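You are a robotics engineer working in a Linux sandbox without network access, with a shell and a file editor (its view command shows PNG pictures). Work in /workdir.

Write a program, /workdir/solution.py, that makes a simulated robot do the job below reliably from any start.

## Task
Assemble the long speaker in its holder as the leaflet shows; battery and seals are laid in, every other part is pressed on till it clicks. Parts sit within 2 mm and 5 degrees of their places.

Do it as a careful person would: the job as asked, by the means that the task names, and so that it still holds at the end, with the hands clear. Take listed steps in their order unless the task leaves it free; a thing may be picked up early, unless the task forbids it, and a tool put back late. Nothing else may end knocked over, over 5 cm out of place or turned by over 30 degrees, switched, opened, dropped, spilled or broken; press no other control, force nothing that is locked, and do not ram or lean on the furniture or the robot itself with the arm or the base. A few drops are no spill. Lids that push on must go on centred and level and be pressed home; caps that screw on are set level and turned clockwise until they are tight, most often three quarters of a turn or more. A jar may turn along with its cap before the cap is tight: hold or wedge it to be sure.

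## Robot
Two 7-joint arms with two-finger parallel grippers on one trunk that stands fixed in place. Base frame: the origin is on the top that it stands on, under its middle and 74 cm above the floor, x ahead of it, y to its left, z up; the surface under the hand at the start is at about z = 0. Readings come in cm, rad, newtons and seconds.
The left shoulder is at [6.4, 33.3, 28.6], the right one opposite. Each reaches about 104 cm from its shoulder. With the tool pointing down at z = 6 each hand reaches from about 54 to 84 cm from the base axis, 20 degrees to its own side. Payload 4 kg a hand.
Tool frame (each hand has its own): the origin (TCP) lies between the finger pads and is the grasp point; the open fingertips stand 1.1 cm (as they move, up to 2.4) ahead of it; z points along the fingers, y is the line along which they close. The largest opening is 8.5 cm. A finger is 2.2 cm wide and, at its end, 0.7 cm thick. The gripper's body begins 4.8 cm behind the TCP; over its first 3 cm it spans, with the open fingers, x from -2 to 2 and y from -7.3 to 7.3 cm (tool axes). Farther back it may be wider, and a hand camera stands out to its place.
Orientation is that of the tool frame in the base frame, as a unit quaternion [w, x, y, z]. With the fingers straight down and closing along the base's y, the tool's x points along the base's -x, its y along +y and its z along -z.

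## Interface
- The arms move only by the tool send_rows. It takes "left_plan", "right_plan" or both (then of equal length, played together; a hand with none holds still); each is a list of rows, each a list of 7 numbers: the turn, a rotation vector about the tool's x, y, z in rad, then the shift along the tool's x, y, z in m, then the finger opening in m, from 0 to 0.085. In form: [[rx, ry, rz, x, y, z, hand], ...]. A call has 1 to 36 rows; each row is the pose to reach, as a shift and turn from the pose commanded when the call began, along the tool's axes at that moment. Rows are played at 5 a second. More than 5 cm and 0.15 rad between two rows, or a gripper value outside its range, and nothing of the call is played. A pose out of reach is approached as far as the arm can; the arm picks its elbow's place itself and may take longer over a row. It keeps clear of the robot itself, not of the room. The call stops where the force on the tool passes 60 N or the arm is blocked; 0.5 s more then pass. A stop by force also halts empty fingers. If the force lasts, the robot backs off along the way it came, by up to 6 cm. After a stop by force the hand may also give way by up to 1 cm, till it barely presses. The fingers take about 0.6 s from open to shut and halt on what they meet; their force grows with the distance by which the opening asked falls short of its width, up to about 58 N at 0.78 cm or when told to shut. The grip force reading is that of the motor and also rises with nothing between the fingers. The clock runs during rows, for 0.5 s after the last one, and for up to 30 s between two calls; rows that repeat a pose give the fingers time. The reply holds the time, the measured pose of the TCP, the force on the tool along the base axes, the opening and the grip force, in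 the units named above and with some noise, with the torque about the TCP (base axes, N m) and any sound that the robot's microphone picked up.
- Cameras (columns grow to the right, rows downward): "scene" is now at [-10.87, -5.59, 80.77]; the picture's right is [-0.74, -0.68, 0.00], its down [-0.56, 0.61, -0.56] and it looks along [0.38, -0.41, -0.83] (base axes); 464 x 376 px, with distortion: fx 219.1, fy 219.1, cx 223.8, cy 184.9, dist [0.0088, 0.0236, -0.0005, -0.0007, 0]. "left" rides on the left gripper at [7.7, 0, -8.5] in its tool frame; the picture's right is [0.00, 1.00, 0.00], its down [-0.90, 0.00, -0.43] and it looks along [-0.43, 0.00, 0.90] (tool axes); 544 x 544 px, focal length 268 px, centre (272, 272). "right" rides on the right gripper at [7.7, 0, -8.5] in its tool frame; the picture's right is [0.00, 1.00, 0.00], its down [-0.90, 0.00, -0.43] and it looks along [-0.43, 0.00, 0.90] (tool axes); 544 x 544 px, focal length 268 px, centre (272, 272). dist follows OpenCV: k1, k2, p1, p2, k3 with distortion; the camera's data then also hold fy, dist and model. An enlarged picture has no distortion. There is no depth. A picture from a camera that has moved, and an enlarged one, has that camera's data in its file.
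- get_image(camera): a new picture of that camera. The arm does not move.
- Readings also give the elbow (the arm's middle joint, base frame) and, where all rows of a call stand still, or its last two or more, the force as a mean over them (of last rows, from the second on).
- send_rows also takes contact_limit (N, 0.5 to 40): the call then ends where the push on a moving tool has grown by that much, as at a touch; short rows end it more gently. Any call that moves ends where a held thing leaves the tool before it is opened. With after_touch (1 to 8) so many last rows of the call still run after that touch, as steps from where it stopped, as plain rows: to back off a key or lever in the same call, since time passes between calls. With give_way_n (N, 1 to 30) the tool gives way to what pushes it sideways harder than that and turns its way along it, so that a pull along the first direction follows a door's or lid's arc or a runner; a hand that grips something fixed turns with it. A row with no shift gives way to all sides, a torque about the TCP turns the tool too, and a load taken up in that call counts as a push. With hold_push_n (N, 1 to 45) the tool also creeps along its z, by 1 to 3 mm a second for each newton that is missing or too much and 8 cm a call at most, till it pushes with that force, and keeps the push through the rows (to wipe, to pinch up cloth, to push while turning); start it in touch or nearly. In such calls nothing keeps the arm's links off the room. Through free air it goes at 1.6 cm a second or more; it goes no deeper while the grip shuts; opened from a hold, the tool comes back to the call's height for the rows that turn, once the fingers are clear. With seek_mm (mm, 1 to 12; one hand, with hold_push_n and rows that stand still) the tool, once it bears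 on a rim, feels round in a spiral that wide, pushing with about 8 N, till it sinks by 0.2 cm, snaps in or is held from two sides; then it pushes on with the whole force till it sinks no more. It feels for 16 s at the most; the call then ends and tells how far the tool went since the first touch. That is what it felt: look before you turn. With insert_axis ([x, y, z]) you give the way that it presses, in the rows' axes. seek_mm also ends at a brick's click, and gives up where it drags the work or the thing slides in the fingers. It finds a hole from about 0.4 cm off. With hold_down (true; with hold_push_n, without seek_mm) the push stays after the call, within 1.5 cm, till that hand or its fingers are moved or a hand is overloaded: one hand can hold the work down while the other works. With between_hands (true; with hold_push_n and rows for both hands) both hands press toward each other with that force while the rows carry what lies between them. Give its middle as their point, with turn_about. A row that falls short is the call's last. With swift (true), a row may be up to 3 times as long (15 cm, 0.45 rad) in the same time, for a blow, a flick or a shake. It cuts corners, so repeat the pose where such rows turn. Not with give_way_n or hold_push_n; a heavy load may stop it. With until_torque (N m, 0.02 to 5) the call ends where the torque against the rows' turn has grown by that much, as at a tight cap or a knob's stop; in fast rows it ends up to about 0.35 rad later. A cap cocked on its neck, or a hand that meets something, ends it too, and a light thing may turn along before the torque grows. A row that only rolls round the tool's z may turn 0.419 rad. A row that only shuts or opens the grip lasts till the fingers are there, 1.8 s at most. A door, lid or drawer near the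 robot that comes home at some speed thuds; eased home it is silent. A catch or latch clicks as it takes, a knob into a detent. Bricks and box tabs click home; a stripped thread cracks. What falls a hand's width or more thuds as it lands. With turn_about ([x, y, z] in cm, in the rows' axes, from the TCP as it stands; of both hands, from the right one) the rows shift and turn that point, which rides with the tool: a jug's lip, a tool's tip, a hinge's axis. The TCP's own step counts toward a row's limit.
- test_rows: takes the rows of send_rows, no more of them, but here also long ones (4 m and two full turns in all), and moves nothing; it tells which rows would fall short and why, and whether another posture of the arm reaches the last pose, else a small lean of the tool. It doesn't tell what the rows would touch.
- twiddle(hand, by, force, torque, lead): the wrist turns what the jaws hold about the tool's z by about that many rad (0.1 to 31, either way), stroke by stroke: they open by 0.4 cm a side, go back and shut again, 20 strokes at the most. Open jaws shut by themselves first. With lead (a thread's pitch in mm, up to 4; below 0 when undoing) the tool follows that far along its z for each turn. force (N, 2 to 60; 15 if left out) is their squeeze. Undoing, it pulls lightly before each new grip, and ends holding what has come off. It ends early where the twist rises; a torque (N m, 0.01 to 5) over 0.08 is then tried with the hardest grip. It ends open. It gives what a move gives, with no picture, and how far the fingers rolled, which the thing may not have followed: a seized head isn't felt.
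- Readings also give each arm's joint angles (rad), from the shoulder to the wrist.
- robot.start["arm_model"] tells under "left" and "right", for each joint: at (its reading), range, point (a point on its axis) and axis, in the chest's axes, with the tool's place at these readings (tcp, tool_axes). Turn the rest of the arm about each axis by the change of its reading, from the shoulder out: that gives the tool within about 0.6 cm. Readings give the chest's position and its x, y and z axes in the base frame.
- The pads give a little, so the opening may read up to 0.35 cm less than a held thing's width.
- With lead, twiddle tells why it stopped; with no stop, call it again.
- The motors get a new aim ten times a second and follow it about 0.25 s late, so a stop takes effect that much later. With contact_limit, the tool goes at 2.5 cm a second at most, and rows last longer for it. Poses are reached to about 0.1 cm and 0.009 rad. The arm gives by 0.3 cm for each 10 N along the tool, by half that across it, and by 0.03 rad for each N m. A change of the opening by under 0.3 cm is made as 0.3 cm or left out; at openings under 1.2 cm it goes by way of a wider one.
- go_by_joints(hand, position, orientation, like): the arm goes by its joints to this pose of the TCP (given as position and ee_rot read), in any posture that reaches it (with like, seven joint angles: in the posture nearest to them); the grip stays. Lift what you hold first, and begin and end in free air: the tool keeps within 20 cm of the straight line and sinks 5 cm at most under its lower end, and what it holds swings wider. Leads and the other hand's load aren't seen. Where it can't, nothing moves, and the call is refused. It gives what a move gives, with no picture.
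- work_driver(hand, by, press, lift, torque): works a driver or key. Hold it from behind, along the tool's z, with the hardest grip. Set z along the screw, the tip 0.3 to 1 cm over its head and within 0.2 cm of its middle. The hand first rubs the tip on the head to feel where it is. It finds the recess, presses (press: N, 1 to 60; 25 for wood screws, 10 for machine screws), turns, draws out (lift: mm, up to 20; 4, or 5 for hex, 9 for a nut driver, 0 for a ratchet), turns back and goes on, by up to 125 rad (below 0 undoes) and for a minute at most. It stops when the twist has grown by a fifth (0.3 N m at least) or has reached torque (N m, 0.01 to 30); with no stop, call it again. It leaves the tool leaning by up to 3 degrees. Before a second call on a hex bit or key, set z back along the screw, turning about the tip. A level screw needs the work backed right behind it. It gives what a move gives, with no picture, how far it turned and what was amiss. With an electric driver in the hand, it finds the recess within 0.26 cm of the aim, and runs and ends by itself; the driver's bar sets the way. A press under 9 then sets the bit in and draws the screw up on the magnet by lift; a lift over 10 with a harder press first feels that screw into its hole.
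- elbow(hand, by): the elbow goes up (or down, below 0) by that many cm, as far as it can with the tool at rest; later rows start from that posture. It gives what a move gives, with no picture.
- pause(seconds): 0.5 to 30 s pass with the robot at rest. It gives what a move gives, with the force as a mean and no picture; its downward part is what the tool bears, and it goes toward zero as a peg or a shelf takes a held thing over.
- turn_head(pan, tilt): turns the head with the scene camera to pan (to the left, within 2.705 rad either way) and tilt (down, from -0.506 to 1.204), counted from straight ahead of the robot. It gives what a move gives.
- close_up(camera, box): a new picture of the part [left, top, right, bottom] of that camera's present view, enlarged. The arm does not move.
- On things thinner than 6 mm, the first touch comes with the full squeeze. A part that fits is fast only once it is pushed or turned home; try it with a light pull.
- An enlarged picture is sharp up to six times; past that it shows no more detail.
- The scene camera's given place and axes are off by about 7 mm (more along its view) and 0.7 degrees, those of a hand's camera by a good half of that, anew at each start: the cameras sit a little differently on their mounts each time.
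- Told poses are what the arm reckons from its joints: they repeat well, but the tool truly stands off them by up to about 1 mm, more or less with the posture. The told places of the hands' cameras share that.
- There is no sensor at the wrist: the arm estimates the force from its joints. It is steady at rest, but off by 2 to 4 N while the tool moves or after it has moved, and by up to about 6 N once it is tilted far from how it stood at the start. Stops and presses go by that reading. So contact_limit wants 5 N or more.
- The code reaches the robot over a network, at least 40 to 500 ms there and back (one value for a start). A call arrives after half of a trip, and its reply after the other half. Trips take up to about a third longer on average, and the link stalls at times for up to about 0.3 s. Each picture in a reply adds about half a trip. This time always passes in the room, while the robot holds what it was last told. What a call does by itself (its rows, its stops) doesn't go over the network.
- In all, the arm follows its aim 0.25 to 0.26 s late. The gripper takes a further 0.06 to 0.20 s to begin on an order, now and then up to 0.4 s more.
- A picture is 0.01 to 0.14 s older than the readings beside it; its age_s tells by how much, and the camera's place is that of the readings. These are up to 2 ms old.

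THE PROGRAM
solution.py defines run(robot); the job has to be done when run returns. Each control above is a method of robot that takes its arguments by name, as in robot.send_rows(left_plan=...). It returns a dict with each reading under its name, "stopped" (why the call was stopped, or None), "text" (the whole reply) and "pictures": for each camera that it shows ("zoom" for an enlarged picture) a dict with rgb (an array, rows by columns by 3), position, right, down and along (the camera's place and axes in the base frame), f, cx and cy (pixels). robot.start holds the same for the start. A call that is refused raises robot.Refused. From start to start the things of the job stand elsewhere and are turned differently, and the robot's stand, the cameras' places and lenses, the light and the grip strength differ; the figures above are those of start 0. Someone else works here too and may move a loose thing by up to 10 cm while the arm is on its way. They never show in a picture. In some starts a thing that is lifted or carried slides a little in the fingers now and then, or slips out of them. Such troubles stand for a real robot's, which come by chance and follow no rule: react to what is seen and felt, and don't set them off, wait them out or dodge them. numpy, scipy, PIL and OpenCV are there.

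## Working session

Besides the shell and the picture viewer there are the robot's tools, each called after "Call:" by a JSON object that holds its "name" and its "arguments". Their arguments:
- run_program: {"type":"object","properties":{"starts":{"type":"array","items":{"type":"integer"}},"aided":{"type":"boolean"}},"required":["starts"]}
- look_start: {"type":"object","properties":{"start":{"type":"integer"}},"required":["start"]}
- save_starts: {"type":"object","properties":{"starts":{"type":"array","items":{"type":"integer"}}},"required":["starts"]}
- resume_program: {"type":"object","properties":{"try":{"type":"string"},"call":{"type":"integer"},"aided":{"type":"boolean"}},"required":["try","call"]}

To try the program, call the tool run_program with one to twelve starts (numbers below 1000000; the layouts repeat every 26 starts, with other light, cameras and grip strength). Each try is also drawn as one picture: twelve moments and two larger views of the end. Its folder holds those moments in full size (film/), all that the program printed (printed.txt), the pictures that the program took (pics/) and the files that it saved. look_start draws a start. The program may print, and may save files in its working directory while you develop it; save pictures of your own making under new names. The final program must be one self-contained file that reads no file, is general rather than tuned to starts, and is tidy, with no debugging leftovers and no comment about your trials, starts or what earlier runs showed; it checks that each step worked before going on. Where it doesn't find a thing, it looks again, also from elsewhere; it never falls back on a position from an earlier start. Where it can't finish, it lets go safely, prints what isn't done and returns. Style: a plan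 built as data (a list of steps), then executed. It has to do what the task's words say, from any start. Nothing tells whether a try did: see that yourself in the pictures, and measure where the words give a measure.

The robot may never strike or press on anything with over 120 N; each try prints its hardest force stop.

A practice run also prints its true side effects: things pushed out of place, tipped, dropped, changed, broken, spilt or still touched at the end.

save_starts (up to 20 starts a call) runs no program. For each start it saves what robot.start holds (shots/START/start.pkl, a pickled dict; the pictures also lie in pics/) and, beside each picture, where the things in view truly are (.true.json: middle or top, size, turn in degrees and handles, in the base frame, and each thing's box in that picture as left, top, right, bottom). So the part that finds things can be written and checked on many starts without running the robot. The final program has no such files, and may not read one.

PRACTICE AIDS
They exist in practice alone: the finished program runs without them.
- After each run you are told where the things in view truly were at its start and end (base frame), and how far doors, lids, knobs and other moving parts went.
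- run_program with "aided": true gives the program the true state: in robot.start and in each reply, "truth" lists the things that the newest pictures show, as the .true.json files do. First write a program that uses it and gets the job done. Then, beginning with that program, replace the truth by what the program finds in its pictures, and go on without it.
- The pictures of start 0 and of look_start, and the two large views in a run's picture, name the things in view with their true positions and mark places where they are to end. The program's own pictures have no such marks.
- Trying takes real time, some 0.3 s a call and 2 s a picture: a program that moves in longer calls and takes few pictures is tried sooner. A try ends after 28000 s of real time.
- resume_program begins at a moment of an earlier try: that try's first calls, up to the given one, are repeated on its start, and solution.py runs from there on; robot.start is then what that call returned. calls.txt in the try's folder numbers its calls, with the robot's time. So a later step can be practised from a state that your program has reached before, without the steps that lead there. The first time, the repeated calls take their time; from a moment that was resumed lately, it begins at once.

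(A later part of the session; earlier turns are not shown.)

```bash
cd /workdir && cat src/c_vision.py src/d_arms.py
```

```text
# ---------------------------------------------------------------- fitting shapes to pictures

def camera_pose(picture):
    left, _, right = np.linalg.svd(np.c_[picture["right"], picture["down"], picture["along"]])
    return pose(picture["position"], left @ right)


class View:
    """A picture with its camera's pose, and the known (shape, frame) pairs that may hide things in it."""

    def __init__(self, picture, camera, known=()):
        self.rgb, self.camera, self.known, self.mask = picture["rgb"], camera, list(known), None
        self.eye, self.size = camera[:3, 3], np.array(self.rgb.shape[1::-1])
        self.focal, self.centre = picture["f"], np.array([picture["cx"], picture["cy"]]) - 0.5
        self.tone = np.log(cv2.GaussianBlur(self.rgb.astype(np.float32), (0, 0), 0.8) + 20)

    def among(self, things):
        """The same view with more things known."""
        view = copy(self)
        view.known, view.mask = self.known + list(things), None
        return view

    def depth(self, points):
        return np.maximum((points - self.eye) @ self.camera[:3, 2], 1e-3)

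    def project(self, points):
        return self.centre + self.focal * ((points - self.eye) @ self.camera[:3, :2]) / self.depth(points)[..., None]

    def shows(self, points):
        pixels = self.project(points)
        seen = ((pixels > 4) & (pixels < self.size - 5)).all(1)
        for shape, frame in self.known:
            back = inverse(frame)
            seen[seen] = ~shape.hides(carry(back, self.eye), carry(back, points[seen]), 0.06)
        return seen

    def edges(self, shape, frame):
        """The shape's visible edge points, their pixels and the edges' normals in the picture."""
        points, directions = shape.edges_seen(carry(inverse(frame), self.eye))
        points, directions = carry(frame, points), directions @ frame[:3, :3].T
        seen = self.shows(points)
        points, pixels = points[seen], self.project(points[seen])
        tangents = unit(self.project(points + 1e-3 * directions[seen]) - pixels)
        return points, pixels, tangents[:, ::-1] * (-1, 1)

    def unexplained(self, pixels):
        """Which of the pixels are away from the edges of the known things."""
        if self.mask is None:
            self.mask = np.ones(self.tone.shape[:2], np.float32)
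            for shape, frame in self.known:
                points = carry(frame, shape.sketch.edges_seen(carry(inverse(frame), self.eye))[0])
                points = points[self.shows(points + 0.2 * unit(self.eye - points))]
                for pixel, depth in zip(np.rint(self.project(points)).astype(int).tolist(), self.depth(points)):
                    cv2.circle(self.mask, pixel, round(0.16 * self.focal / depth), 0, -1)
        return sample(self.mask, pixels) > 0.5

    def support(self, shape, frame):
        """The normals of the shape's unexplained edge points, how well each is borne out, and their share of all."""
        points, pixels, normals = self.edges(shape, frame)
        fresh = self.unexplained(pixels[None])[0] if len(points) else []
        if sum(fresh) < 6:
            return np.zeros((0, 2)), np.zeros(0), 0.0
        weights = self.nearest_edges(pixels[fresh], normals[fresh], max(0.02 * self.focal / np.median(self.depth(points)), 1))[1]
        return normals[fresh], 3 * weights / (1 + 2 * weights), sum(fresh) / len(shape.edges_seen(carry(inverse(frame), self.eye))[0])

    def evidence(self, shape, frame):
        """How much of the shape the unexplained edges bear out, from 0 to 1, in the direction where that is least."""
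        normals, weights, share = self.support(shape, frame)
        expected = normals.T @ normals + 0.03 * max(len(normals), 1) * np.eye(2)
        return np.linalg.eigvals(np.linalg.solve(expected, (normals.T * weights) @ normals)).real.min() * min(share / 0.6, 1)

    def spot_behind(self, pixel):
        """Where the line of sight through a pixel meets the table or a known thing."""
        ray = self.camera[:3, :3] @ np.r_[(pixel - self.centre) / self.focal, 1]
        points = np.linspace(self.eye, self.eye + ray * self.eye[2] / max(-ray[2], 0.2), 200)[10:]
        inside = np.any([shape.distance(carry(inverse(frame), points)) < 0.2 for shape, frame in self.known], axis=0)
        return points[inside.argmax() if inside.any() else -1]

    def apart(self, shape, first, second):
        """How far apart the shape looks in two frames."""
        points = [carry(frame, shape.corners) for frame in (first, second)]
        pixels = np.linalg.norm(self.project(points[0]) - self.project(points[1]), axis=1)
        return (pixels * self.depth(points[0])).mean() / self.focal

    def nearest_edges(self, pixels, normals, reach):
        """For each pixel, the way along its normal to the likeliest edge, and that edge's weight."""
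        span = int(3 * reach) + 3
        steps = np.arange(-span, span + 0.1, 0.5)
        line = pixels[:, None] + steps[:, None] * normals[:, None]
        aside = normals[:, None, ::-1] * (-1, 1)
        profile = np.mean([sample(self.tone, line + k * aside) for k in range(-2, 3)], axis=0)
        slope, steps = np.linalg.norm(profile[:, 4:] - profile[:, :-4], axis=2) / 2, steps[3:-3]
        before, here, after = slope[:, :-2], slope[:, 1:-1], slope[:, 2:]
        weight = (here >= before) * (here > after) * (here > 0.012) * here / (here + 0.06)
        weight = weight * np.exp(-steps ** 2 / (2 * reach ** 2))
        best = np.arange(len(pixels)), weight.argmax(1)
        bend = np.minimum(before[best] - 2 * here[best] + after[best], -1e-9)
        return steps[best[1]] + 0.5 * np.clip(0.5 * (before[best] - after[best]) / bend, -1, 1), weight[best]

    def agreement(self, shape, frame, pivot, steps, grain):
        """How well the shape's edges lie along those in the picture after each of the pivot's steps."""
        points, _, normals = self.edges(shape, frame)
        if len(points) < 3:
            return np.zeros(len(steps))
        few = slice(None, None, len(points) // 160 + 1)
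        local, blur = carry(inverse(pivot), points[few]), grain * self.focal / np.median(self.depth(points))
        moved = carry(pivot, local @ Rotation.from_rotvec(steps[:, 3:]).as_matrix().transpose(0, 2, 1) + steps[:, None, :3])
        pixels = self.project(moved).clip(0, self.size - 1)
        low, high = np.maximum(pixels.min((0, 1)) - 8, 0).astype(int), (pixels.max((0, 1)) + 8).astype(int)
        field = cv2.GaussianBlur(edge_field(self.tone[low[1]:high[1], low[0]:high[0]]), (0, 0), max(blur, 0.5))
        return (sample(field, pixels - low) * doubled(normals[few])).sum(2).mean(1)


def sample(image, pixels):
    return cv2.remap(image, pixels.astype(np.float32), None, cv2.INTER_LINEAR, borderMode=cv2.BORDER_REPLICATE)


def doubled(directions):
    """Directions in a plane with their angles doubled, so that opposite ones are the same."""
    x, y = directions[..., 0], directions[..., 1]
    return np.stack([x * x - y * y, 2 * x * y], axis=-1)


def edge_field(tone):
    """For each pixel, the doubled normal of the edge through it, as long as the edge is clear (up to 1)."""
    slopes = np.stack([cv2.Sobel(tone, cv2.CV_32F, *order, scale=1 / 8) for order in ((1, 0), (0, 1))], axis=-1)
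    strength = np.sqrt((slopes ** 2).sum((2, 3)))
    return doubled(slopes).sum(2) / (strength * (strength + 0.08) + 1e-9)[..., None]


@dataclass
class Fit:
    frame: np.ndarray
    match: float


SCATTER = np.random.default_rng(0).normal(size=(5000, 6))


def find(views, shape, frame, leeway, pivot=None, grain=0.06):
    """The best fit from the frame itself and from the likeliest of many poses round it."""
    pivot = frame if pivot is None else pivot
    steps, starts = SCATTER * leeway, [np.zeros(6)]
    scores = sum(view.agreement(shape, frame, pivot, steps, grain) for view in views)
    for _ in range(3):
        starts.append(steps[scores.argmax()])
        scores[np.linalg.norm((steps - starts[-1]) * (1, 1, 1, 3, 3, 3), axis=1) < 3 * grain] = -1
    return max((fit(views, shape, frame, leeway, pivot, 2 * grain, start) for start in starts), key=lambda found: found.match)


def fit(views, shape, frame, leeway, pivot=None, reach=0.15, step=(0, 0, 0, 0, 0, 0)):
    """Moves the frame, beginning with the step, till the shape's edges lie on those in the views.

    The leeway tells how far it is likely to move along and about the pivot's axes.
    """
    pivot = frame if pivot is None else pivot
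    held, stiffness = inverse(pivot) @ frame, np.diag(1 / np.maximum(leeway, 1e-5) ** 2)
    step, match = np.array(step, float), 0.0
    for width in np.geomspace(reach, 0.02, 5).tolist() + [0.02]:
        now = pivot @ nudge(step)
        rows = np.vstack([edge_rows(view, shape, now @ held, now, width) for view in views])
        if len(rows) < 12:
            return Fit(frame, 0.0)
        slopes, gaps, scales, weights = rows[:, :6], rows[:, 6], rows[:, 7], rows[:, 8]
        change = np.zeros(6)
        for _ in range(4):
            trust = weights / (1 + ((gaps - slopes @ change) / scales) ** 2) * 40 / len(rows) / (scales / 2) ** 2
            change = np.linalg.solve((slopes.T * trust) @ slopes + stiffness, (slopes.T * trust) @ gaps - stiffness @ step)
        step, match = step + change, weights.mean()
    return Fit(pivot @ nudge(step) @ held, match)


def edge_rows(view, shape, frame, pivot, width):
    """For each edge point: its slopes by a step of the pivot, its gap, the gap's scale and a weight."""
    points, pixels, normals = view.edges(shape, frame)
    if len(points) < 3:
        return np.zeros((0, 9))
    pixel_size = view.depth(points) / view.focal
    reach = max(width / np.median(pixel_size), 1.0)
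    gaps, weights = view.nearest_edges(pixels, normals, reach)
    outward = ((pixels - view.centre) * normals).sum(1) / view.focal
    slopes = np.c_[normals, -outward] @ view.camera[:3, :3].T @ pivot[:3, :3]
    return np.c_[slopes, np.cross(carry(inverse(pivot), points), slopes), gaps * pixel_size, reach * pixel_size, weights]


# ---------------------------------------------------------------- the arms

UPPER_ARM, FOREARM, WRIST_TO_TOOL = 42.08, 31.43, 30.95
SHOULDER = {"left": np.array([6.0, 33.0, 28.58]), "right": np.array([6.0, -33.0, 28.58])}
JOINT_SIGNS = {"left": np.array([-1, 1, 1, 1, 1, 1, 1]), "right": np.array([1, 1, -1, 1, -1, 1, -1])}
JOINT_LOW = np.array([-2.6, -0.25, 0, 0.3, -2.0, 0.2, -np.pi])
JOINT_HIGH = np.array([2.6, 1.6, 0, 2.5, 2.0, 1.95, np.pi])
HALF_TURN = np.diag([-1.0, -1.0, 1.0])
GIVE = np.array([0.015, 0.015, 0.03])


class Trouble(Exception):
    """A step did not go as it should."""


class OutOfReach(Trouble):
    """The arm could not follow a move in the posture that it had."""


def joints_for(side, tool):
    """The joint angles for a tool pose, with the elbow up; the arm is stretched where the pose is too far."""
    wrist = tool[:3, 3] - WRIST_TO_TOOL * tool[:3, 2] - SHOULDER[side]
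    bend = np.clip((wrist @ wrist - UPPER_ARM ** 2 - FOREARM ** 2) / (2 * UPPER_ARM * FOREARM), -1, 1)
    elbow, swing = np.arccos(bend), np.arctan2(wrist[1], wrist[0])
    lift = np.arctan2(np.hypot(*wrist[:2]), wrist[2]) - np.arctan2(FOREARM * np.sin(elbow), UPPER_ARM + FOREARM * bend)
    rest = (turn("z", swing) @ turn("y", lift + elbow)).T @ tool[:3, :3] @ HALF_TURN
    return np.array([swing, lift, 0, elbow, np.arctan2(rest[1, 2], rest[0, 2]), np.arccos(np.clip(rest[2, 2], -1, 1)),
                     np.arctan2(rest[2, 1], -rest[2, 0])])


def tool_at(side, joints):
    swing, lift, _, elbow = joints[:4]
    upper, fore = turn("z", swing) @ turn("y", lift), turn("z", swing) @ turn("y", lift + elbow)
    axes = fore @ turn("z", joints[4]) @ turn("y", joints[5]) @ turn("z", joints[6]) @ HALF_TURN
    return pose(SHOULDER[side] + UPPER_ARM * upper[:, 2] + FOREARM * fore[:, 2] + WRIST_TO_TOOL * axes[:, 2], axes)


def arm_balls(side, joints):
    """Balls that cover the upper arm and the forearm."""
    swing = turn("z", joints[0])
    elbow = SHOULDER[side] + UPPER_ARM * swing @ turn("y", joints[1])[:, 2]
    wrist = elbow + FOREARM * swing @ turn("y", joints[1] + joints[3])[:, 2]
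    centres = np.vstack([np.linspace(SHOULDER[side], elbow, 6)[2:], np.linspace(elbow, wrist, 5)[1:]])
    return np.c_[centres, np.full(len(centres), 6.0)]


def reaches(side, tool, count=7):
    joints = joints_for(side, tool)
    return ((JOINT_LOW <= joints) & (joints <= JOINT_HIGH))[:count].all()


def between(start, end, stride, swing=0.12):
    """Poses along the straight way from start to end, the end among them."""
    step = step_of(inverse(start) @ end)
    count = int(max(np.linalg.norm(step[:3]) / stride, np.linalg.norm(step[3:]) / swing)) + 1
    return [start @ nudge(step * (k + 1) / count) for k in range(count)]


class Hand:
    """One arm with its gripper and camera; held is the pose, in the tool's frame, of the part that it holds."""

    def __init__(self, robot, side):
        self.robot, self.side = robot, side
        self.mount_error, self.offset = None, np.zeros(3)
        self.opening, self.clicks = WIDE_OPEN, 0
        self.part, self.held = None, None
        self.read(robot.start)
        self.aim = self.reading

    @property
    def pose(self):
        return shifted(self.reading, self.offset)

    def read(self, reply):
        axes = Rotation.from_quat(np.roll(reply[self.side + "_ee_rot"], -1)).as_matrix()
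        self.reading = pose(reply[self.side + "_position"], axes)
        self.force = np.array(reply[self.side + "_wrist_force"])
        self.width = reply[self.side + "_width"]
        self.joints = reply[self.side + "_joint angles"] * JOINT_SIGNS[self.side]
        self.stopped = reply["stopped"]
        self.listen(reply)

    def listen(self, reply):
        self.clicks += "snap" in (reply.get("heard") or "")

    def feel_part(self):
        """Keeps track of the held part, and notices its loss."""
        if self.part:
            self.part.frame = self.pose @ self.held
            if self.width < self.opening + 0.12 or "left the tool" in (self.stopped or ""):
                self.part.lost, self.part = True, None
                raise Trouble("it is not between the fingers")

    def play(self, poses, loaded=False, **options):
        """Sends the tool through the poses in one call; tells why it was stopped, if it was."""
        goals = [shifted(goal, -self.offset) for goal in poses]
        steps = [step_of(inverse(self.aim) @ goal) for goal in goals]
        rows = [[*step[3:].tolist(), *(step[:3] / 100).tolist(), self.opening / 100] for step in steps]
        try:
            self.read(self.robot.send_rows(**{self.side + "_plan": rows}, **options))
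        except self.robot.Refused as refusal:
            raise Trouble(f"a move of the {self.side} hand was refused: {refusal}") from None
        lag = self.reading[:3, 3] - goals[-1][:3, 3]
        if loaded and not self.stopped:
            self.aim = goals[-1]
        elif self.stopped or np.linalg.norm(lag) > 0.4:
            self.aim = shifted(self.reading, -GIVE * self.force)
        elif np.linalg.norm(self.force) < 5:
            self.aim = shifted(pose(goals[-1][:3, 3], self.reading[:3, :3]), 0.35 * lag)
        else:
            self.aim = goals[-1]
        self.feel_part()
        return self.stopped

    def follow(self, waypoints, stride=3.0, **options):
        """Sends the tool along straight lines; a repeated waypoint is a rest."""
        poses = [shifted(self.aim, self.offset)]
        for waypoint in waypoints:
            poses += between(poses[-1], waypoint, stride)
        for chunk in (poses[first:first + 22] for first in range(1, len(poses), 22)):
            if self.play(chunk, **options) or np.linalg.norm(self.pose[:3, 3] - chunk[-1][:3, 3]) > 0.8:
                return self.stopped or "it fell short"
        return None

    def go(self, *waypoints, stride=3.0, **options):
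        """A move that has to arrive."""
        stopped = self.follow([*waypoints, waypoints[-1]], stride, **options)
        if stopped:
            raise (Trouble if self.stopped else OutOfReach)(f"the {self.side} hand did not arrive: {stopped}")

    def swing_to(self, joints):
        """Goes by the joints, which also puts the elbow up; tells whether the arm was willing to."""
        goal = tool_at(self.side, joints)
        orientation = np.roll(Rotation.from_matrix(goal[:3, :3]).as_quat(), 1).tolist()
        try:
            self.read(self.robot.go_by_joints(hand=self.side, position=goal[:3, 3].tolist(), orientation=orientation,
                                              like=(joints * JOINT_SIGNS[self.side]).tolist()))
        except self.robot.Refused:
            return False
        self.aim = self.reading if self.stopped else pose(goal[:3, 3], self.reading[:3, :3])
        self.feel_part()
        if self.stopped:
            raise Trouble(f"the {self.side} hand did not arrive: {self.stopped}")
        return True

    def lift_elbow(self):
        """Puts the elbow up again where it has drifted aside."""
        if abs(self.joints[2]) > 0.5:
            try:
                self.read(self.robot.elbow(hand=self.side, by=15))
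            except self.robot.Refused:
                return
            self.feel_part()

    def winding(self):
        """The whole turns that the last joint has made."""
        return 2 * np.pi * round((self.joints[6] - joints_for(self.side, self.pose)[6]) / (2 * np.pi))

    def rise(self, height, stride=1.5):
        self.go(shifted(self.pose, height * UP), stride=stride)

    def press(self, force, depth):
        """Presses straight down till a click, the force or the depth is reached, and lets up again."""
        start, rest, clicks = self.pose, self.force.clip(-2, 2), self.clicks
        lead, give = np.zeros(3), 0.035
        for _ in range(8):
            missing = force * UP + rest - self.force
            if self.clicks > clicks or missing[2] < 3 or start[2, 3] - self.pose[2, 3] > depth:
                break
            lead -= missing.clip(-14, 14) * (0.015, 0.015, 0.9 * give)
            if self.play([shifted(start, lead)] * 2, loaded=True):
                break
            give = np.clip((self.pose[2, 3] - start[2, 3] - lead[2]) / max(self.force[2] - rest[2], 3), 0.03, 0.1)
        self.play([at_height(start, self.pose[2, 3] + 0.05)] * 2)

    def set_opening(self, opening):
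        self.opening = float(np.clip(opening, 0, WIDE_OPEN))
        self.play([shifted(self.aim, self.offset)] * 2)

    def picture(self, box):
        reply = self.robot.close_up(camera=self.side, box=[float(edge) for edge in box])
        self.listen(reply)
        return reply["pictures"]["zoom"]

    def box_round(self, points):
        """The square part of the camera's view that holds the points."""
        seen = carry(inverse(self.pose @ MOUNT @ self.mount_error), points)
        pixels = np.clip(272 + 267.9 * seen[:, :2] / np.maximum(seen[:, 2:], 1), 0, 544)
        half = np.clip(np.ptp(pixels, axis=0).max() / 2 + 8, 46, 272)
        middle = np.clip((pixels.min(0) + pixels.max(0)) / 2, half, 544 - half)
        return np.r_[middle - half, middle + half]

    def view_of(self, picture):
        camera = camera_pose(picture)
        tool = camera @ inverse(MOUNT)
        self.offset = tool[:3, 3] - self.reading[:3, 3]
        return View(picture, camera @ self.mount_error, [(gripper_shape(round(self.width, 1)), tool)])

    def look_at(self, shape, frame, margin, things=()):
        """An enlarged view of a shape and of a margin round it."""
        points = carry(frame, shape.corners + margin * np.sign(shape.corners - shape.middle) * (1, 1, 0))
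        return self.view_of(self.picture(self.box_round(points))).among(things)

    def look_round(self):
        """The camera's whole view, put together from four enlarged pictures."""
        tiles = [[self.picture((x, y, x + 272, y + 272)) for x in (0, 272)] for y in (0, 272)]
        whole = np.vstack([np.hstack([tile["rgb"] for tile in row]) for row in tiles])
        return self.view_of({**tiles[0][0], "rgb": whole})

    def calibrate(self):
        """Finds how the camera really sits, from the edges of the open fingers."""
        boxes = ((40, 270, 230, 460), (314, 270, 504, 460), (182, 364, 362, 544))
        views = [View(self.picture(box), MOUNT) for box in boxes]
        rough = find(views, FingerEdges(), np.eye(4), (0.45, 0.45, 0.7, 0.004, 0.004, 0.005), MOUNT, 0.1).frame
        best = find(views, FingerEdges(), rough, (0.15, 0.15, 0.2, 0.006, 0.006, 0.006), rough @ MOUNT, 0.05)
        if best.match < 0.6:
            raise Trouble(f"the {self.side} camera does not see its fingers well")
        self.mount_error = inverse(best.frame @ MOUNT) @ MOUNT
```

```bash
cd /workdir && cat src/e_room.py src/f_survey.py
```

```text
# ---------------------------------------------------------------- keeping clear of things

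TRUNK = Shape(50.0, *(rod(x, y, 12.2, 0, 33) for x, y, _ in SHOULDER.values()), rod(0, 0, 11.8, 0, 8),
              Block(-2, 0, 19.4, 6.4, 6.5, 11.5), Block(-1.5, 0, 7, 4, 11, 35), Block(-6, 0, 10, 4, 35, 65),
              Block(-10, 0, 22, 22, 65, 95))
IDLE_ARM = Shape(50.0, rod(0, 0, 14.8, 22, 76))
# The walls, the shelf and the neighbouring job, in the holder's frame.
SURROUNDINGS = Shape(50.0, Block(81.5, 0, 40, 200, 0, 200), Block(0, 64.5, 300, 40, 0, 200), Block(58, -77, 80, 80, 0, 200),
                     Block(-39.7, 7.5, 20, 28, 0, 5), Block(-31.2, 7.5, 1.5, 21, 0, 14.8), Block(-85, 10, 80, 40, 0, 12),
                     Block(-80, 34, 90, 22, 0, 33))
LEAFLET = Shape(0.6, Block(0, 0, 42, 30.6, -0.6, 0, edges="top"))
LEAFLET_SLANT = np.radians(60)
DETOURS = (0, 0.6, 1.5, 2.2, 3, 4, 5, -2, 6, 7.5, -4, 10, -7, 14, -10, 18, 23, 28, 34)


def leaflet_frame(foot):
    """The leaflet's pose from that of the middle of its lower edge."""
    slant = Rotation.from_euler("x", LEAFLET_SLANT).as_matrix()
    return foot @ pose(slant @ (0, 15.3, 0), slant)


def clearance(balls, things):
    """The least distance from the balls (x, y, z, radius) to any of the (shape, frame) pairs, up to 3 cm."""
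    least = 3.0
    for shape, frame in things:
        centres = carry(inverse(frame), balls[:, :3])
        near = np.maximum(shape.low - centres, centres - shape.high).max(1) < balls[:, 3] + least
        if near.any():
            least = min(least, (shape.distance(centres[near]) - balls[near, 3]).min())
    return least


def placed(frame, balls):
    return np.c_[carry(frame, balls[:, :3]), balls[:, 3]]


def room_for(side, tool, balls, things):
    """The clearance of the hand's balls and of its arm at a tool pose."""
    idle = IDLE_ARM, pose(SHOULDER[side] * (1, -1, 0))
    return clearance(np.vstack([placed(tool, balls), arm_balls(side, joints_for(side, tool))]), [idle, *things])


def as_balls(points, radius=0.0):
    return np.c_[points, np.full(len(points), radius)]


def balls_of(shape):
    """Points all over a shape's bounding box, as balls."""
    return as_balls(grid(shape.low, shape.high, 1.5))


def bottom(tool, balls):
    return (placed(tool, balls) @ (0, 0, 1, -1)).min()


def lifted(side, tool, balls, things, floor):
    """The tool pose raised till the hand is over the floor, or as far towards that as there is room."""
    needed = min(room_for(side, tool, balls, things), 1.0) - 0.2
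    while bottom(tool, balls) < floor:
        higher = shifted(tool, 1.5 * UP)
        if not reaches(side, higher, 6) or room_for(side, higher, balls, things) < needed:
            break
        tool = higher
    return tool


def postures(stops, stride):
    """Joint angles along straight lines through the stops, the first one left out."""
    return [joints for first, last in zip(stops, stops[1:])
            for joints in np.linspace(first, last, int(np.abs(last - first)[:6].max() / stride) + 2)[1:]]


def bends(first, last):
    """Lists of postures to pass between two others: none, then ever wider and higher ones."""
    yield []
    chance = np.random.default_rng(0)
    for size in np.linspace(0.1, 1, 150):
        for count in (1, 2):
            on_line = first + np.sort(chance.random((count, 1)), axis=0) * (last - first)
            aside = chance.normal((0, -0.5, 0, 0, 0, 0.3, 0), (0.4, 0.4, 0, 0.6, 0.3, 0.4, 0.5), (count, 7))
            yield list(np.clip(on_line + size * aside, np.r_[JOINT_LOW[:6], -9], np.r_[JOINT_HIGH[:6], 9]))


def swing_route(hand, goal, balls, things, floor):
    """A tool pose over the hand, and postures from there to over the goal; none where there is no way."""
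    ends = [lifted(hand.side, tool, balls, things, floor) for tool in (hand.pose, goal)]
    first, last = (joints_for(hand.side, tool) for tool in ends)
    first[6] += hand.winding()
    lowest = min(floor - 1, *(bottom(tool, balls) - 0.5 for tool in ends))
    spare = [room_for(hand.side, tool, balls, things) - 0.2 for tool in ends]

    def clear(joints):
        tool = tool_at(hand.side, joints)
        needed = min(2.0, *(room + 3 * np.abs(joints - end)[:6].max() for room, end in zip(spare, (first, last))))
        return bottom(tool, balls) > lowest and room_for(hand.side, tool, balls, things) > needed

    for stops in ([first, *between_ends, last] for between_ends in bends(first, last)):
        if all(clear(joints) for count in (5, 50) for a, b in zip(stops, stops[1:]) for joints in np.linspace(a, b, count)):
            return ends[0], postures(stops, 0.9)
    return ends[0], []


def safe_height(side, tool, balls, things, floor, margin, detours):
    """The tool pose moved up or down as little as it takes to be in reach and clear of everything, if it can be."""
    lowest = floor + tool[2, 3] - bottom(tool, balls)
    for change in detours:
        there = at_height(tool, max(lowest, tool[2, 3]) + change)
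        if there[2, 3] >= lowest and reaches(side, there, 6) and room_for(side, there, balls, things) > margin:
            return there
    return None


def courses(hand, goal):
    """Lists of tool poses from the hand to the goal: the straight one, then ever longer ones with a bend."""
    start, joints = hand.pose, joints_for(hand.side, goal) - joints_for(hand.side, hand.pose)
    spin = joints[0] - joints[6] + hand.winding()
    spin += (yaw_of(goal) - yaw_of(start) - spin + np.pi) % (2 * np.pi) - np.pi
    tilt = step_of(inverse(start) @ pose(start[:3, 3], turn("z", -spin) @ goal[:3, :3]))
    height = min(start[2, 3], goal[2, 3])
    first, last = np.r_[start[:2, 3], 0], np.r_[goal[:2, 3], 1]
    strides = np.array([2, 2, 0.1 / max(abs(spin), np.linalg.norm(tilt), 0.01)])

    def through(*stops):
        marks = [a + (b - a) * share for a, b in zip(stops, stops[1:])
                 for share in np.linspace(0, 1, int(np.abs((b - a) / strides).max()) + 1, endpoint=False)]
        return [flat_pose(x, y, height, spin * share) @ pose(axes=start[:3, :3]) @ nudge(tilt * share)
                for x, y, share in [*marks, last]]

    yield through(first, last)
    bends = [np.array([x, y]) for x in range(12, 53, 8) for y in range(-72, 73, 8)]
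    bends.sort(key=lambda bend: np.linalg.norm(bend - first[:2]) ** 2 + np.linalg.norm(bend - last[:2]) ** 2)
    for bend in bends[:50]:
        yield through(first, np.r_[bend, 0.5], last)
        yield through(first, np.r_[bend, 0], np.r_[bend, 1], last)


def route(hand, goal, balls, things, floor):
    """Tool poses from over the hand to over the goal, each at a safe height; none where there is no way."""
    for (margin, detours), course in product(((0.8, DETOURS[:11]), (0.8, DETOURS), (0.1, DETOURS)), courses(hand, goal)):
        way = list(takewhile(lambda tool: tool is not None,
                             (safe_height(hand.side, tool, balls, things, floor, margin, detours) for tool in course)))
        if len(way) == len(course):
            return [at_height(tool, max(near[2, 3] for near in way[max(k - 2, 0):k + 3])) for k, tool in enumerate(way)]
    return []


# ---------------------------------------------------------------- choosing how to hold a part

LEANS = np.radians([0, 5, -5, 10, -10, 15, -15, 20, -20, 25, -25, 30, -30, 35, 40, 45, 50])
HOVER = 4.5
APPROACH = 0.7
PAD = grid(np.array([-1.1, 0, -2]), np.array([1.1, 0, 0]), 0.05)


@dataclass(frozen=True, eq=False)
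class Hold:
    """One way to hold a part: the hand, the grip, the lean about the closing line and the tool's pose in the part's frame."""
    side: str
    grip: Grip
    lean: float
    tool: np.ndarray

    @property
    def cost(self):
        return (self.lean / (0.2 if self.lean > 0 else 0.15)) ** 2 + self.grip.cost

    def resembles(self, other):
        return other is not None and self.side == other.side and np.abs(self.tool - other.tool).max() < 0.25


def tool_on(grip, flip, lean):
    """The tool's pose in a grip, with the camera on one side or, if flipped, on the other."""
    axes = turn("z", grip.direction + (np.pi / 2 if flip else -np.pi / 2)) @ DOWN @ turn("y", lean)
    pad = (PAD + tip_ahead(grip.width) * UP) @ axes.T
    height = grip.low - pad[:, 2].min()
    patch = pad[pad[:, 2] + height <= grip.high].mean(0)
    return pose((grip.x - patch[0], grip.y - patch[1], height), axes)


@cache
def holds_of(kind, grips):
    return [Hold(side, grip, lean, tool_on(grip, flip, lean)) for lean in LEANS for side in SHOULDER for grip in grips
            for flip in (False, True) if not flip or grip.x or grip.y or kind.turns == 1]


def twins(kind, frame):
    """The frames in which the part looks as it does in this one."""
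    return [frame @ flat_pose(0, 0, 0, 2 * np.pi * k / kind.turns) for k in range(kind.turns)]


def ways_up(kind, frame):
    return [frame, turned_about(frame, kind.shape.middle, np.pi * frame[:3, 0])] if kind.reversible else [frame]


def twin_like(kind, frame, other):
    """Of all the frames in which the part looks as in this one, the one that is turned most like the other."""
    frame = max(ways_up(kind, frame), key=lambda way: way[:3, 2] @ other[:3, 2])
    axes, step = frame[:3, :3].T @ other[:3, :3], 1e-6 if kind.turns == ROUND else 2 * np.pi / kind.turns
    return frame @ flat_pose(0, 0, 0, step * round(np.arctan2(axes[1, 0] - axes[0, 1], axes[0, 0] + axes[1, 1]) / step))


def grip_on(skin, low, aside):
    """A grip along x on a skin's points, down to a height and aside of the origin; none where it would not hold."""
    under = skin[(np.abs(skin[:, 1] - aside) < 1.15) & (skin[:, 2] > low - 0.05)]
    inner = under[(np.abs(under[:, 1] - aside) < 0.85) & (under[:, 2] > low + 0.27)]
    if len(inner) < 8 or not np.ptp(under[:, 0]) - 0.15 < np.ptp(inner[:, 0]) < WIDE_OPEN - APPROACH:
        return None
    patches = [inner[side * inner[:, 0] > (side * inner[:, 0]).max() - 0.07, 1:] for side in BOTH]
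    start, end = np.max([patch.min(0) for patch in patches], 0), np.min([patch.max(0) for patch in patches], 0)
    width, (y, height) = np.ptp(inner[:, 0]), (start + end) / 2
    skew = np.linalg.norm(np.maximum(start - end, 0)) / max(width, 0.1)
    cost = 25 * skew + 12 * max(0.8 - (max(end[1], height) - low), 0) + 0.5 * abs(y) + 1.5 * abs(y - aside)
    return None if skew > 0.6 else Grip(inner[:, 0].min() + width / 2, ALONG, round(width, 1), low, max(end[1], height),
                                        seats=False, y=aside, cost=cost)


def grabs(kind, frame):
    """Holds by which a part can be taken however it lies: a ring by its wall, the others by opposite sides."""
    shape = kind.shape
    if kind is SEAL:
        holds = [replace(hold, tool=twin @ hold.tool) for hold in holds_of(kind, kind.grips) for twin in twins(kind, np.eye(4))]
        return [hold for hold in holds if (frame @ hold.tool)[2, 2] < -0.7]
    level = facing(frame[:3, 2])[:, 1] if kind.turns == ROUND else frame[:3, np.abs(frame[2, :3]).argmin()]
    holds = []
    for yaw in np.arctan2(level[1], level[0]) + np.arange(0, np.pi, np.pi / 12):
        base = inverse(frame) @ flat_pose(*carry(frame, shape.middle)[:2], 0, yaw)
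        skin = carry(inverse(base), shape.skin)
        lows = np.linspace(skin[:, 2].min() + 0.05, skin[:, 2].max() - 0.45, 4)
        grips = (grip_on(skin, low, share * shape.radius) for low in lows for share in (0, 0.3, -0.3, 0.6, -0.6))
        for grip, flip, lean in product(filter(None, grips), (False, True), LEANS[np.r_[0, 3:17]]):
            holds += [Hold(side, grip, lean, base @ tool_on(grip, flip, lean)) for side in SHOULDER]
    return holds


def straddles(kind, frame, hold):
    """Whether the open fingers come down clear of the part itself."""
    balls = placed(frame @ hold.tool, gripper_balls(round(hold.grip.width + APPROACH, 2)))
    return clearance(np.vstack([balls + (0, 0, height, 0) for height in (0, 0.3, 0.7)]), [(kind.shape, frame)]) > 0.15


def turned_up(kind, frame, hold):
    """The part's frame after the hold has turned it as far towards upright as the hand can lean."""
    def turned(way):
        axis, up = (frame @ hold.tool)[:3, 1], way[:3, 2]
        angle = (np.arctan2(np.cross(up, UP) @ axis, up[2] - (up @ axis) * axis[2]) + 2.2) % (2 * np.pi) - 2.2
        return nudge(np.r_[0, 0, 0, axis * np.clip(angle, -0.66 - hold.lean, 1.19 - hold.lean)]) @ frame

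    return min(map(turned, ways_up(kind, frame)), key=lambda result: lean_of(kind, result))


def lean_of(kind, frame):
    """How far the part is from upright."""
    return min(tilt_of(frame), np.pi - tilt_of(frame)) if kind.reversible else tilt_of(frame)


def landing(kind, frame, hold):
    """The part's frame, turned as it is, over the origin and as low as the table lets the hold go; and its drop."""
    frame = shifted(frame, -np.r_[carry(frame, kind.shape.middle)[:2], carry(frame, kind.shape.skin)[:, 2].min()])
    drop = max(-bottom(frame @ hold.tool, gripper_balls(round(hold.grip.width, 2))), 0)
    return shifted(frame, drop * UP), drop


def strain(side, tool, opening, things, needed):
    """How awkward it is to bring the tool straight down to a pose; infinite where it cannot be done."""
    path = [shifted(tool, height * UP) for height in (0, HOVER + 2, 1.2, 3)]
    if not all(reaches(side, there) for there in path[:2]):
        return np.inf
    balls, room = gripper_balls(round(opening, 2)), 3.0
    for there in path:
        room = min(room, room_for(side, there, balls, things))
        if room < needed or bottom(there, balls) < -0.1:
            return np.inf
    joints, wrist_room = joints_for(side, tool), room_for(side, path[1], balls[balls[:, 3] > 2.5], things)
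    return (2 * max(0.6 - room, 0) + 40 * max(min(needed + 0.4, 0.1) - room, 0) + 0.7 * (3 - wrist_room)
            + 2 * max(abs(joints[6]) - 2, 0) ** 2 + 6 * max(0.8 - joints[3], 0))


def best_twin(hold, frames, opening, things, needed, wrist=None):
    """The strain and the frame of the handiest of a part's twin frames, for the last joint at that angle if given."""
    costs = [strain(hold.side, frame @ hold.tool, opening, things, needed)
             + (0 if wrist is None else 0.3 * abs(joints_for(hold.side, frame @ hold.tool)[6] - wrist)) for frame in frames]
    return min(costs), frames[int(np.argmin(costs))]


# ---------------------------------------------------------------- finding things on the table

# For each colour: the logarithms of red and of blue over green (up to twice these), their leeway, and green's range.
COLOURS = {"orange": ((0.5, -0.65), 0.4, 40, 230), "red": ((0.6, -0.12), 0.4, 12, 160),
           "blue": ((-0.6, 0.4), 0.45, 30, 230), "green": ((-0.65, -0.45), 0.45, 30, 210),
           "copper": ((0.35, -0.55), 0.5, 25, 261), "black": ((0, -0.03), 0.3, 0, 145),
           "white": ((0, -0.05), 0.27, 90, 261)}
FIRST_OUTLOOKS = [(side, pose((38.3, y, 43.5), turn("z", np.pi) @ DOWN))
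                  for side, y in (("right", -25), ("right", -10), ("left", 10), ("right", -35))]


@cache
def outlooks():
    """Hands and tool poses from which to look over the table."""
    return [(side, pose(SHOULDER[side] * (1, 1, 0) + turn("z", swing) @ (out, 0, height), turn("z", swing + yaw) @ DOWN))
            for side in SHOULDER for swing in np.linspace(-2.1, 2.1, 15)
            for out, height in ((27, 26), (27, 38), (37, 38), (44, 24), (54, 20)) for yaw in (np.pi, 2.1, -2.1, 1.2, -1.2)]


def in_sight(tool, spots, things):
    """How well the camera on a tool at this pose would see each of the spots, from 0 to 1."""
    camera, spots = tool @ MOUNT, spots + 0.5 * UP
    local, rays = carry(inverse(camera), spots), camera[:3, 3] - spots
    worth = (np.abs(local[:, :2]).max(1) < 0.9 * local[:, 2]) * np.clip(55 * rays[:, 2] / (rays ** 2).sum(1), 0, 1) ** 2
    for shape, frame in [(gripper_shape(WIDE_OPEN), tool), *things]:
        back, seen = inverse(frame), worth > 0
        worth[seen] *= ~shape.hides(carry(back, camera[:3, 3]), carry(back, spots[seen]), 0.2)
    return worth


def likely_places(view, shape, turns, spots):
    """Frames on the table among the spots where the view's edges are like those of the shape; the best first."""
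    cell = 0.13 if shape.radius < 6 else 0.3
    low, high = spots[:, :2].min(0) - shape.radius - 1, spots[:, :2].max(0) + shape.radius + 1
    axes = [a + cell * np.arange(fft.next_fast_len(int((b - a) / cell))) for a, b in zip(low, high)]
    cells = np.stack(np.meshgrid(*axes), axis=-1)
    points, directions = shape.edges_seen(1e4 * UP)
    yaws = np.linspace(0, 2 * np.pi / turns, 1 if turns == ROUND else int(min(3 * shape.radius / cell, 72) / turns), endpoint=False)
    spectra = np.zeros((len(yaws), *cells.shape[:2]), np.complex64)
    layers = np.round(points[:, 2] / 0.7)
    for here in (layers == layer for layer in set(layers) if (layers == layer).mean() > 0.15):
        field = edge_spectrum(view, np.dstack([cells, np.full(cells.shape[:2], points[here, 2].mean())]))
        for spectrum, yaw in zip(spectra, yaws):
            back = turn("z", -yaw)
            spectrum += field * pattern_spectrum(points[here] @ back / cell, directions[here] @ back, field.shape)
    scores = fft.ifft2(spectra).real
    best = scores.max(0)
    peaks = np.argwhere((best == cv2.dilate(best, np.ones((9, 9)))) & (best > 0.08 * len(points)))
    frames = [flat_pose(*cells[row, column], 0, yaws[scores[:, row, column].argmax()])
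              for row, column in sorted(peaks, key=lambda peak: -best[tuple(peak)])]
    return [frame for frame in frames if np.linalg.norm(spots - frame[:3, 3], axis=1).min() < 2.2]


def edge_spectrum(view, points):
    """The spectrum of the unexplained edges that the view shows on a flat grid of points."""
    pixels = view.project(points)
    edges = edge_field(sample(view.tone, pixels)) * view.unexplained(pixels)[..., None]
    return fft.fft2(cv2.GaussianBlur(edges, (0, 0), 0.9).view(np.complex64)[..., 0])


def pattern_spectrum(points, directions, size):
    """What to multiply an edge spectrum by, to match it with edges at these points of its grid."""
    pattern = np.zeros(size, np.complex64)
    columns, rows, _ = np.rint(points).astype(int).T
    np.add.at(pattern, (rows, columns), -doubled(directions) @ (1, 1j))
    return fft.fft2(pattern).conj()


def colours_fit(view, shape, frame):
    """Whether the shape's faces are in view and have their colours, glare aside."""
    eye = carry(inverse(frame), view.eye)
    for colour, points in shape.paint.items():
        points = carry(frame, points[~shape.hides(eye, points)])
        seen = view.shows(points)
        if len(points) < 5:
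            continue
        if seen.sum() <= 0.4 * len(seen):
            return False
        red, green, blue = sample(view.rgb, view.project(points[None, seen]))[0].T + 5.0
        hue, leeway, darkest, brightest = COLOURS[colour]
        off = np.linalg.norm(np.log([red / green, blue / green]).T[:, None] - np.outer(np.linspace(1, 2, 9), hue), axis=2)
        if np.mean((off.min(1) < leeway) & (darkest < green) & (green < brightest)) < 0.3:
            return False
    return True


def sightings(view, shape, turns, spots):
    """Fits of the shape to unknown things that the view shows upright on the table; the best borne out first."""
    likely = (frame for frame in likely_places(view, shape, turns, spots)
              if clearance(as_balls(carry(frame, [shape.high[2] * UP])), view.known) > 0.25 and colours_fit(view, shape, frame))
    frames = [fit([view], shape, frame, lying_leeway(turns), reach=0.3).frame for frame in islice(likely, 6)]
    return sorted((Fit(frame, view.evidence(shape, frame)) for frame in frames), key=lambda found: -found.match)


def locate(view, kind, frame):
    """Fits the kind to what lies upright near the frame, and tells how well the view bears that out."""
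    frame = find([view], kind.shape, frame, lying_leeway(kind.turns)).frame
    return Fit(frame, view.evidence(kind.shape, frame))


def recognise(view, kind, place):
    """The best fit of the kind to what lies upright on the table near the place."""
    fits = [locate(view, kind, seen.frame @ flat_pose(0, 0, 0, yaw))
            for seen in sightings(view, kind.shape, kind.turns, place[None] * (1, 1, 0))[:1]
            for yaw in ((0, np.pi) if kind.turns == 1 else (0,))]
    return max(fits, key=lambda found: found.match, default=Fit(pose(place), 0.0))


def lying_leeway(turns):
    """How far a thing on the table may be from where it seems to lie."""
    return 0.3, 0.3, 0.03, 0.003, 0.003, 0.08 * (turns != ROUND)


def lattice(xs, ys):
    return np.array([(x, y, 0) for x in xs for y in ys], float)
```

```bash
cd /workdir && cat src/f_tumbled.py src/g_scene.py
```

```text
# ---------------------------------------------------------------- finding a part that has fallen

PATCH, CELLS_PER_RADIUS = 80, 16


def odd_places(view):
    """Places where the view shows unexplained edges that run in more than one direction, each with a strength."""
    field = edge_field(view.tone)
    view.unexplained(np.zeros((1, 1, 2)))
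    field *= cv2.erode(view.mask, np.ones((3, 3)))[..., None]
    field *= np.linalg.norm(field, axis=2, keepdims=True)
    amount, bias = (cv2.GaussianBlur(part, (0, 0), 9) for part in (np.linalg.norm(field, axis=2), field))
    strength = amount - np.linalg.norm(bias, axis=2)
    peaks = np.argwhere((strength == cv2.dilate(strength, np.ones((21, 21)))) & (strength > 0.04))
    return [(view.spot_behind(peak[::-1]), strength[tuple(peak)]) for peak in peaks]


@cache
def aspects(kind):
    """How a kind looks from all sides: the axes of each view, the spectra of the edges in it, and their lengths."""
    shape, views = kind.shape, []
    for polar in np.linspace(0, np.pi, 19 if kind.turns == ROUND else 13):
        count = 1 if kind.turns == ROUND else max(4 * round(6 * np.sin(polar)) // kind.turns, 1)
        views += [turn("z", 2 * np.pi * k / count / kind.turns) @ turn("y", polar) for k in range(count)]
    spectra, lengths = [], []
    for axes in views:
        points, directions = shape.edges_seen(shape.middle + 30 * axes[:, 2])
        points, directions = (points - shape.middle) @ axes, directions @ axes
        points *= 30 / (30 - points[:, 2:]) * CELLS_PER_RADIUS / shape.radius
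        spectra.append(pattern_spectrum(points, directions, (PATCH, PATCH)))
        lengths.append((directions[:, :2] ** 2).sum())
    return views, np.array(spectra), np.array(lengths)


def guesses(view, kind, place):
    """Frames near the place, turned any way, in which the kind's edges are like those in the view; the best first."""
    shape, (views, spectra, lengths), scored = kind.shape, aspects(kind), []
    steps = (np.arange(PATCH) - PATCH / 2) * shape.radius / CELLS_PER_RADIUS
    cells = np.stack(np.meshgrid(steps, steps, [0]), axis=-1)[:, :, 0]
    view = view.among([])
    view.tone = cv2.GaussianBlur(view.tone, (0, 0), 0.3 * (steps[1] - steps[0]) * view.focal / view.depth(place))
    for roll in np.linspace(0, 2 * np.pi, 30, endpoint=False):
        plane = pose(place, facing(view.eye - place) @ turn("z", roll))
        scores = fft.ifft2(edge_spectrum(view, carry(plane, cells)) * spectra).real.reshape(len(views), -1)
        scored += [(score.max() / np.sqrt(length), plane, cells.reshape(-1, 3)[score.argmax()], axes)
                   for score, length, axes in zip(scores, lengths, views)]
    chosen = []
    for _, plane, middle, axes in sorted(scored, key=lambda entry: -entry[0]):
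        frame = plane @ pose(middle, axes.T) @ pose(-shape.middle)
        if all(angle_between(twin_like(kind, frame, other), other) > 0.4 for other in chosen):
            chosen.append(frame)
            yield frame


def rested(view, shape, frame):
    """The frame moved along the line of sight to the nearest place where the shape rests on something."""
    middle, skin = carry(frame, shape.middle), carry(frame, shape.skin)
    sight = unit(middle - view.eye)
    steps = np.arange(-7, 0.01, 0.07) / -sight[2] - skin[:, 2].min() / sight[2]
    slim = (skin + (middle - skin) * (1, 1, 0) * 0.12 / shape.radius)[::len(skin) // 300 + 1]
    near = [thing for thing in view.known[1:] if clearance(as_balls(middle + np.outer(steps, sight), shape.radius), [thing]) < 0]
    free = np.array([clearance(as_balls(slim + step * sight), near) > -0.05 for step in steps])
    return shifted(frame, min(steps[free & ~np.r_[free[1:], False]], key=abs, default=0) * sight)


def squared(kind, frame):
    """The frame turned about the part's middle so that those of its axes that are nearly level are quite so."""
    up = frame[2, :3]
    sizes = np.r_[[np.hypot(*up[:2])] * 2, abs(up[2])] if kind.turns == ROUND else np.abs(up)
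    nearly_up = frame[:3, :3] @ unit(up * (sizes > 0.33))
    return turned_about(frame, kind.shape.middle, -np.arccos(min(nearly_up[2], 1)) * facing(nearly_up)[:, 1])


def refined(view, shape, frame):
    """Fits the shape to what lies near the frame, however it is turned, and sets it on what is under it."""
    frame = rested(view, shape, frame)
    for depth, swing in ((0.7, 0.12), (0.05, 0.05)):
        middle = carry(frame, shape.middle)
        leeway, pivot = (0.12, 0.12, depth, swing, swing, swing), pose(middle, facing(view.eye - middle))
        frame = rested(view, shape, find([view], shape, frame, leeway, pivot, max(0.02 * shape.radius, 0.05)).frame)
    return frame


def merit(view, shape, frame):
    """How much more speaks for the shape lying in this frame than against it."""
    return (view.support(shape, frame)[1] - 0.35).sum() * shape.spacing * min(view.evidence(shape, frame) / 0.4, 1)


def realigned(view, shape, frame, leeway=(0.2, 0.2, 0.1, 0, 0, 0.06)):
    """Fits the shape to what lies near the frame, leaning as it does there."""
    frame = rested(view, shape, frame)
    return find([view], shape, frame, leeway, pose(carry(frame, shape.middle))).frame


def identify(view, kind, place, earlier=None):
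    """The best fit of the kind to what lies near the place, however it lies; a square lie is the likelier one.

    An earlier look, as a view and the frame found in it, has its say too.
    """
    shape = kind.shape
    frames = sorted((refined(view, shape, frame) for frame in islice(guesses(view, kind, place), 7)),
                    key=lambda frame: -merit(view, shape, frame))[:3]
    frames += [realigned(view, shape, earlier[1])] if earlier else []
    squares = [realigned(view, shape, realigned(view, shape, squared(kind, frame)), (0.05, 0.05, 0.01, 0, 0, 0.02))
               for frame in frames]
    merits = np.array([merit(view, shape, frame) for frame in frames + squares])
    if earlier:
        merits += [merit(earlier[0], shape, realigned(earlier[0], shape, frame)) for frame in frames + squares]
    frame = (frames + squares)[np.argmax(merits * np.repeat([1, 1.2], len(frames)))]
    frame = min(ways_up(kind, frame), key=tilt_of)
    return Fit(frame, view.evidence(shape, frame) * colours_fit(view, shape, frame))


# ---------------------------------------------------------------- the plan

@dataclass(frozen=True)
class Step:
    """A part and its seat (x, y, z of its underside) in the shell's frame.

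    Once it is less than entry over the seat it is past every edge that could catch it. A part that does not click is
    only laid in; a ring goes over a collar of the given radius.
    """
    name: str
    kind: Kind
    seat: tuple
    entry: float
    free_along: bool = False
    clicks: bool = True
    collar: float = 0.0


PLAN = [
    Step("battery", BATTERY, (-5.0, 0, 1.2), 0.35, clicks=False),
    Step("battery clip", CLIP, (-3.6, 0, 1.9), 0.3, free_along=True),
    Step("board", BOARD, (4.8, 0, 1.8), 0.35),
    Step("module", MODULE, (2.1, 0, 1.96), 0.27, free_along=True),
    Step("baffle", BAFFLE, (0, 0, 4.23), 0.35),
    Step("first seal", SEAL, (-6.6, 0, 5.23), 0.55, clicks=False, collar=1.8),
    Step("second seal", SEAL, (2.8, 0, 5.23), 0.55, clicks=False, collar=1.8),
    Step("first driver", DRIVER, (-6.6, 0, 3.78), 0.45),
    Step("second driver", DRIVER, (2.8, 0, 3.78), 0.45),
    Step("bass disc", DISC, (-1.9, 0, 4.73), 0.3),
    Step("button", BUTTON, (7.6, -1.5, 5.35), 0.4),
    Step("knob", KNOB, (7.6, 1.1, 5.35), 0.4),
    Step("grille", GRILLE, (-1.9, 0, 5.23), 0.35),
]


@cache
def assembly(steps):
    """The shell with the parts of these steps in their seats."""
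    return Shape(0.1, *SHELL.blocks, *(block.moved(*step.seat) for step in steps for block in step.kind.shape.blocks))


@cache
def in_holder(steps):
    return Shape(0.15, *assembly(steps).blocks, *HOLDER.blocks)


# ---------------------------------------------------------------- what lies where

REGRIP_COST = 5.0
UPRIGHT = 0.04


@dataclass(eq=False)
class Part:
    """A loose part. One that has fallen keeps the view in which it was found; a doubtful one may be something else."""
    kind: Kind
    frame: np.ndarray
    view: View = None
    doubtful: bool = False
    lost: bool = False

    @property
    def middle(self):
        return carry(self.frame, self.kind.shape.middle)


class Scene:
    """The furniture, the shell with the steps done so far, and the loose parts that have been seen."""

    def __init__(self):
        self.furniture = [(TRUNK, np.eye(4))]
        self.bench, self.shell = None, None
        self.loose, self.done, self.decoys = [], (), []

    def things(self, without=None):
        built = [] if self.shell is None else [(assembly(self.done), self.shell), (HOLDER, self.shell)]
        return self.furniture + built + [(part.kind.shape, part.frame) for part in self.loose if part is not without]

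    def obstacles(self, without):
        """The things as a passing hand takes them: all but the furniture are solid boxes."""
        return self.furniture + [(shape.hull, frame) for shape, frame in self.things(without)[len(self.furniture):]]

    def parts(self, kind):
        return [part for part in self.loose if part.kind is kind]

    def missing(self, kind):
        return sum(step.kind is kind for step in PLAN[len(self.done):]) > len(self.parts(kind))

    def over_shell(self, place):
        return HOLDER.box.outside(carry(inverse(self.shell), place)) < 0

    def align(self, view):
        """Puts the shell where this view shows it, so that what else the view shows fits in with it."""
        found = find([view], in_holder(self.done), self.shell, (0.25, 0.25, 0.02, 0, 0, 0.003), grain=0.08)
        if found.match > 0.45 and len(view.edges(in_holder(self.done), found.frame)[0]) > 80:
            self.shell = on_table(found.frame)

    def taken(self, kind, frame):
        """Whether something known lies at the frame that could be mistaken for a part of this kind."""
        seats = [self.shell @ pose(step.seat) for step in self.done if step.kind is kind]
        return any(gap(other, frame) < 1.2 for other in [*seats, *self.decoys, *(part.frame for part in self.loose)])

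    def table_spots(self):
        """Places on the table where a part might lie."""
        spots = carry(self.bench, lattice(range(-30, 58, 3), range(-33, 41, 3)))
        fixed = [*self.furniture, (HOLDER, self.shell)]
        return spots[[clearance(np.array([[*spot[:2], 0.5, 0]]), fixed) > 0.2 for spot in spots]]

    def shell_spots(self):
        """Places on the holder and the shell where a part might have fallen, each as high as what is there."""
        spots = lattice(np.arange(-11, 11.1, 2.75), (-4.3, 0, 4.3)) + 0.8 * UP
        for block in assembly(self.done).blocks:
            spots[:, 2] = np.maximum(spots[:, 2], block.top * (block.outside(spots) < 0))
        return carry(self.shell, spots)

    def free_places(self, part):
        """Places on the table where the part can lie with room round it, the nearest first."""
        places = carry(self.bench, lattice(range(-24, 41, 4), range(-24, 21, 4)))
        places = [place for place in places if clearance(as_balls([place], part.kind.shape.radius), self.things(part)) > 2.5]
        return sorted(places, key=lambda place: np.linalg.norm(place - [part.middle, self.shell[:3, 3]], axis=1).sum())

    def spot_for(self, part, first, lie=np.eye(4), second=None):
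        """A frame at which the first hold can lay the part down in that lie, and the second can take it up."""
        things, start = self.things(part), joints_for(first.side, part.frame @ first.tool)
        for place in self.free_places(part):
            frames = [flat_pose(*place, yaw) @ lie for yaw in np.arange(0, 2 * np.pi, np.pi / 12)]
            for frame in sorted(frames, key=lambda frame: np.abs(joints_for(first.side, frame @ first.tool) - start).max()):
                if best_twin(first, [frame], first.grip.width + 1.0, things, 0.8)[0] < 1.5 and (second is None or best_twin(
                        second, twins(part.kind, frame) if tilt_of(lie) < UPRIGHT else [frame],
                        second.grip.width + 1.0, things, 0.8)[0] < 1.5):
                    return frame
        return None

    def pick_strain(self, hold, part, frames, slack=0.0):
        """Loose things may be brushed aside for a pick, but not the shell or the holder."""
        inside = CAVITY.outside(carry(inverse(self.shell), part.middle)) < 0
        things = [*self.things(part), (THICK_WALLS if inside else SHELL.hull, self.shell)]
        needed = (-0.03 if self.over_shell(part.middle) else -0.3) - slack
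        return best_twin(hold, frames, hold.grip.width + APPROACH, things, needed)

    def seat_strain(self, hold, step, part, wrist=None):
        if not hold.grip.seats:
            return np.inf, None
        frames = twins(step.kind, self.shell @ pose(step.seat + hold.grip.drop * UP))[:1 if hold.grip.slide else None]
        return best_twin(hold, frames, hold.grip.width + hold.grip.slack, self.things(part), -0.03, wrist)
```

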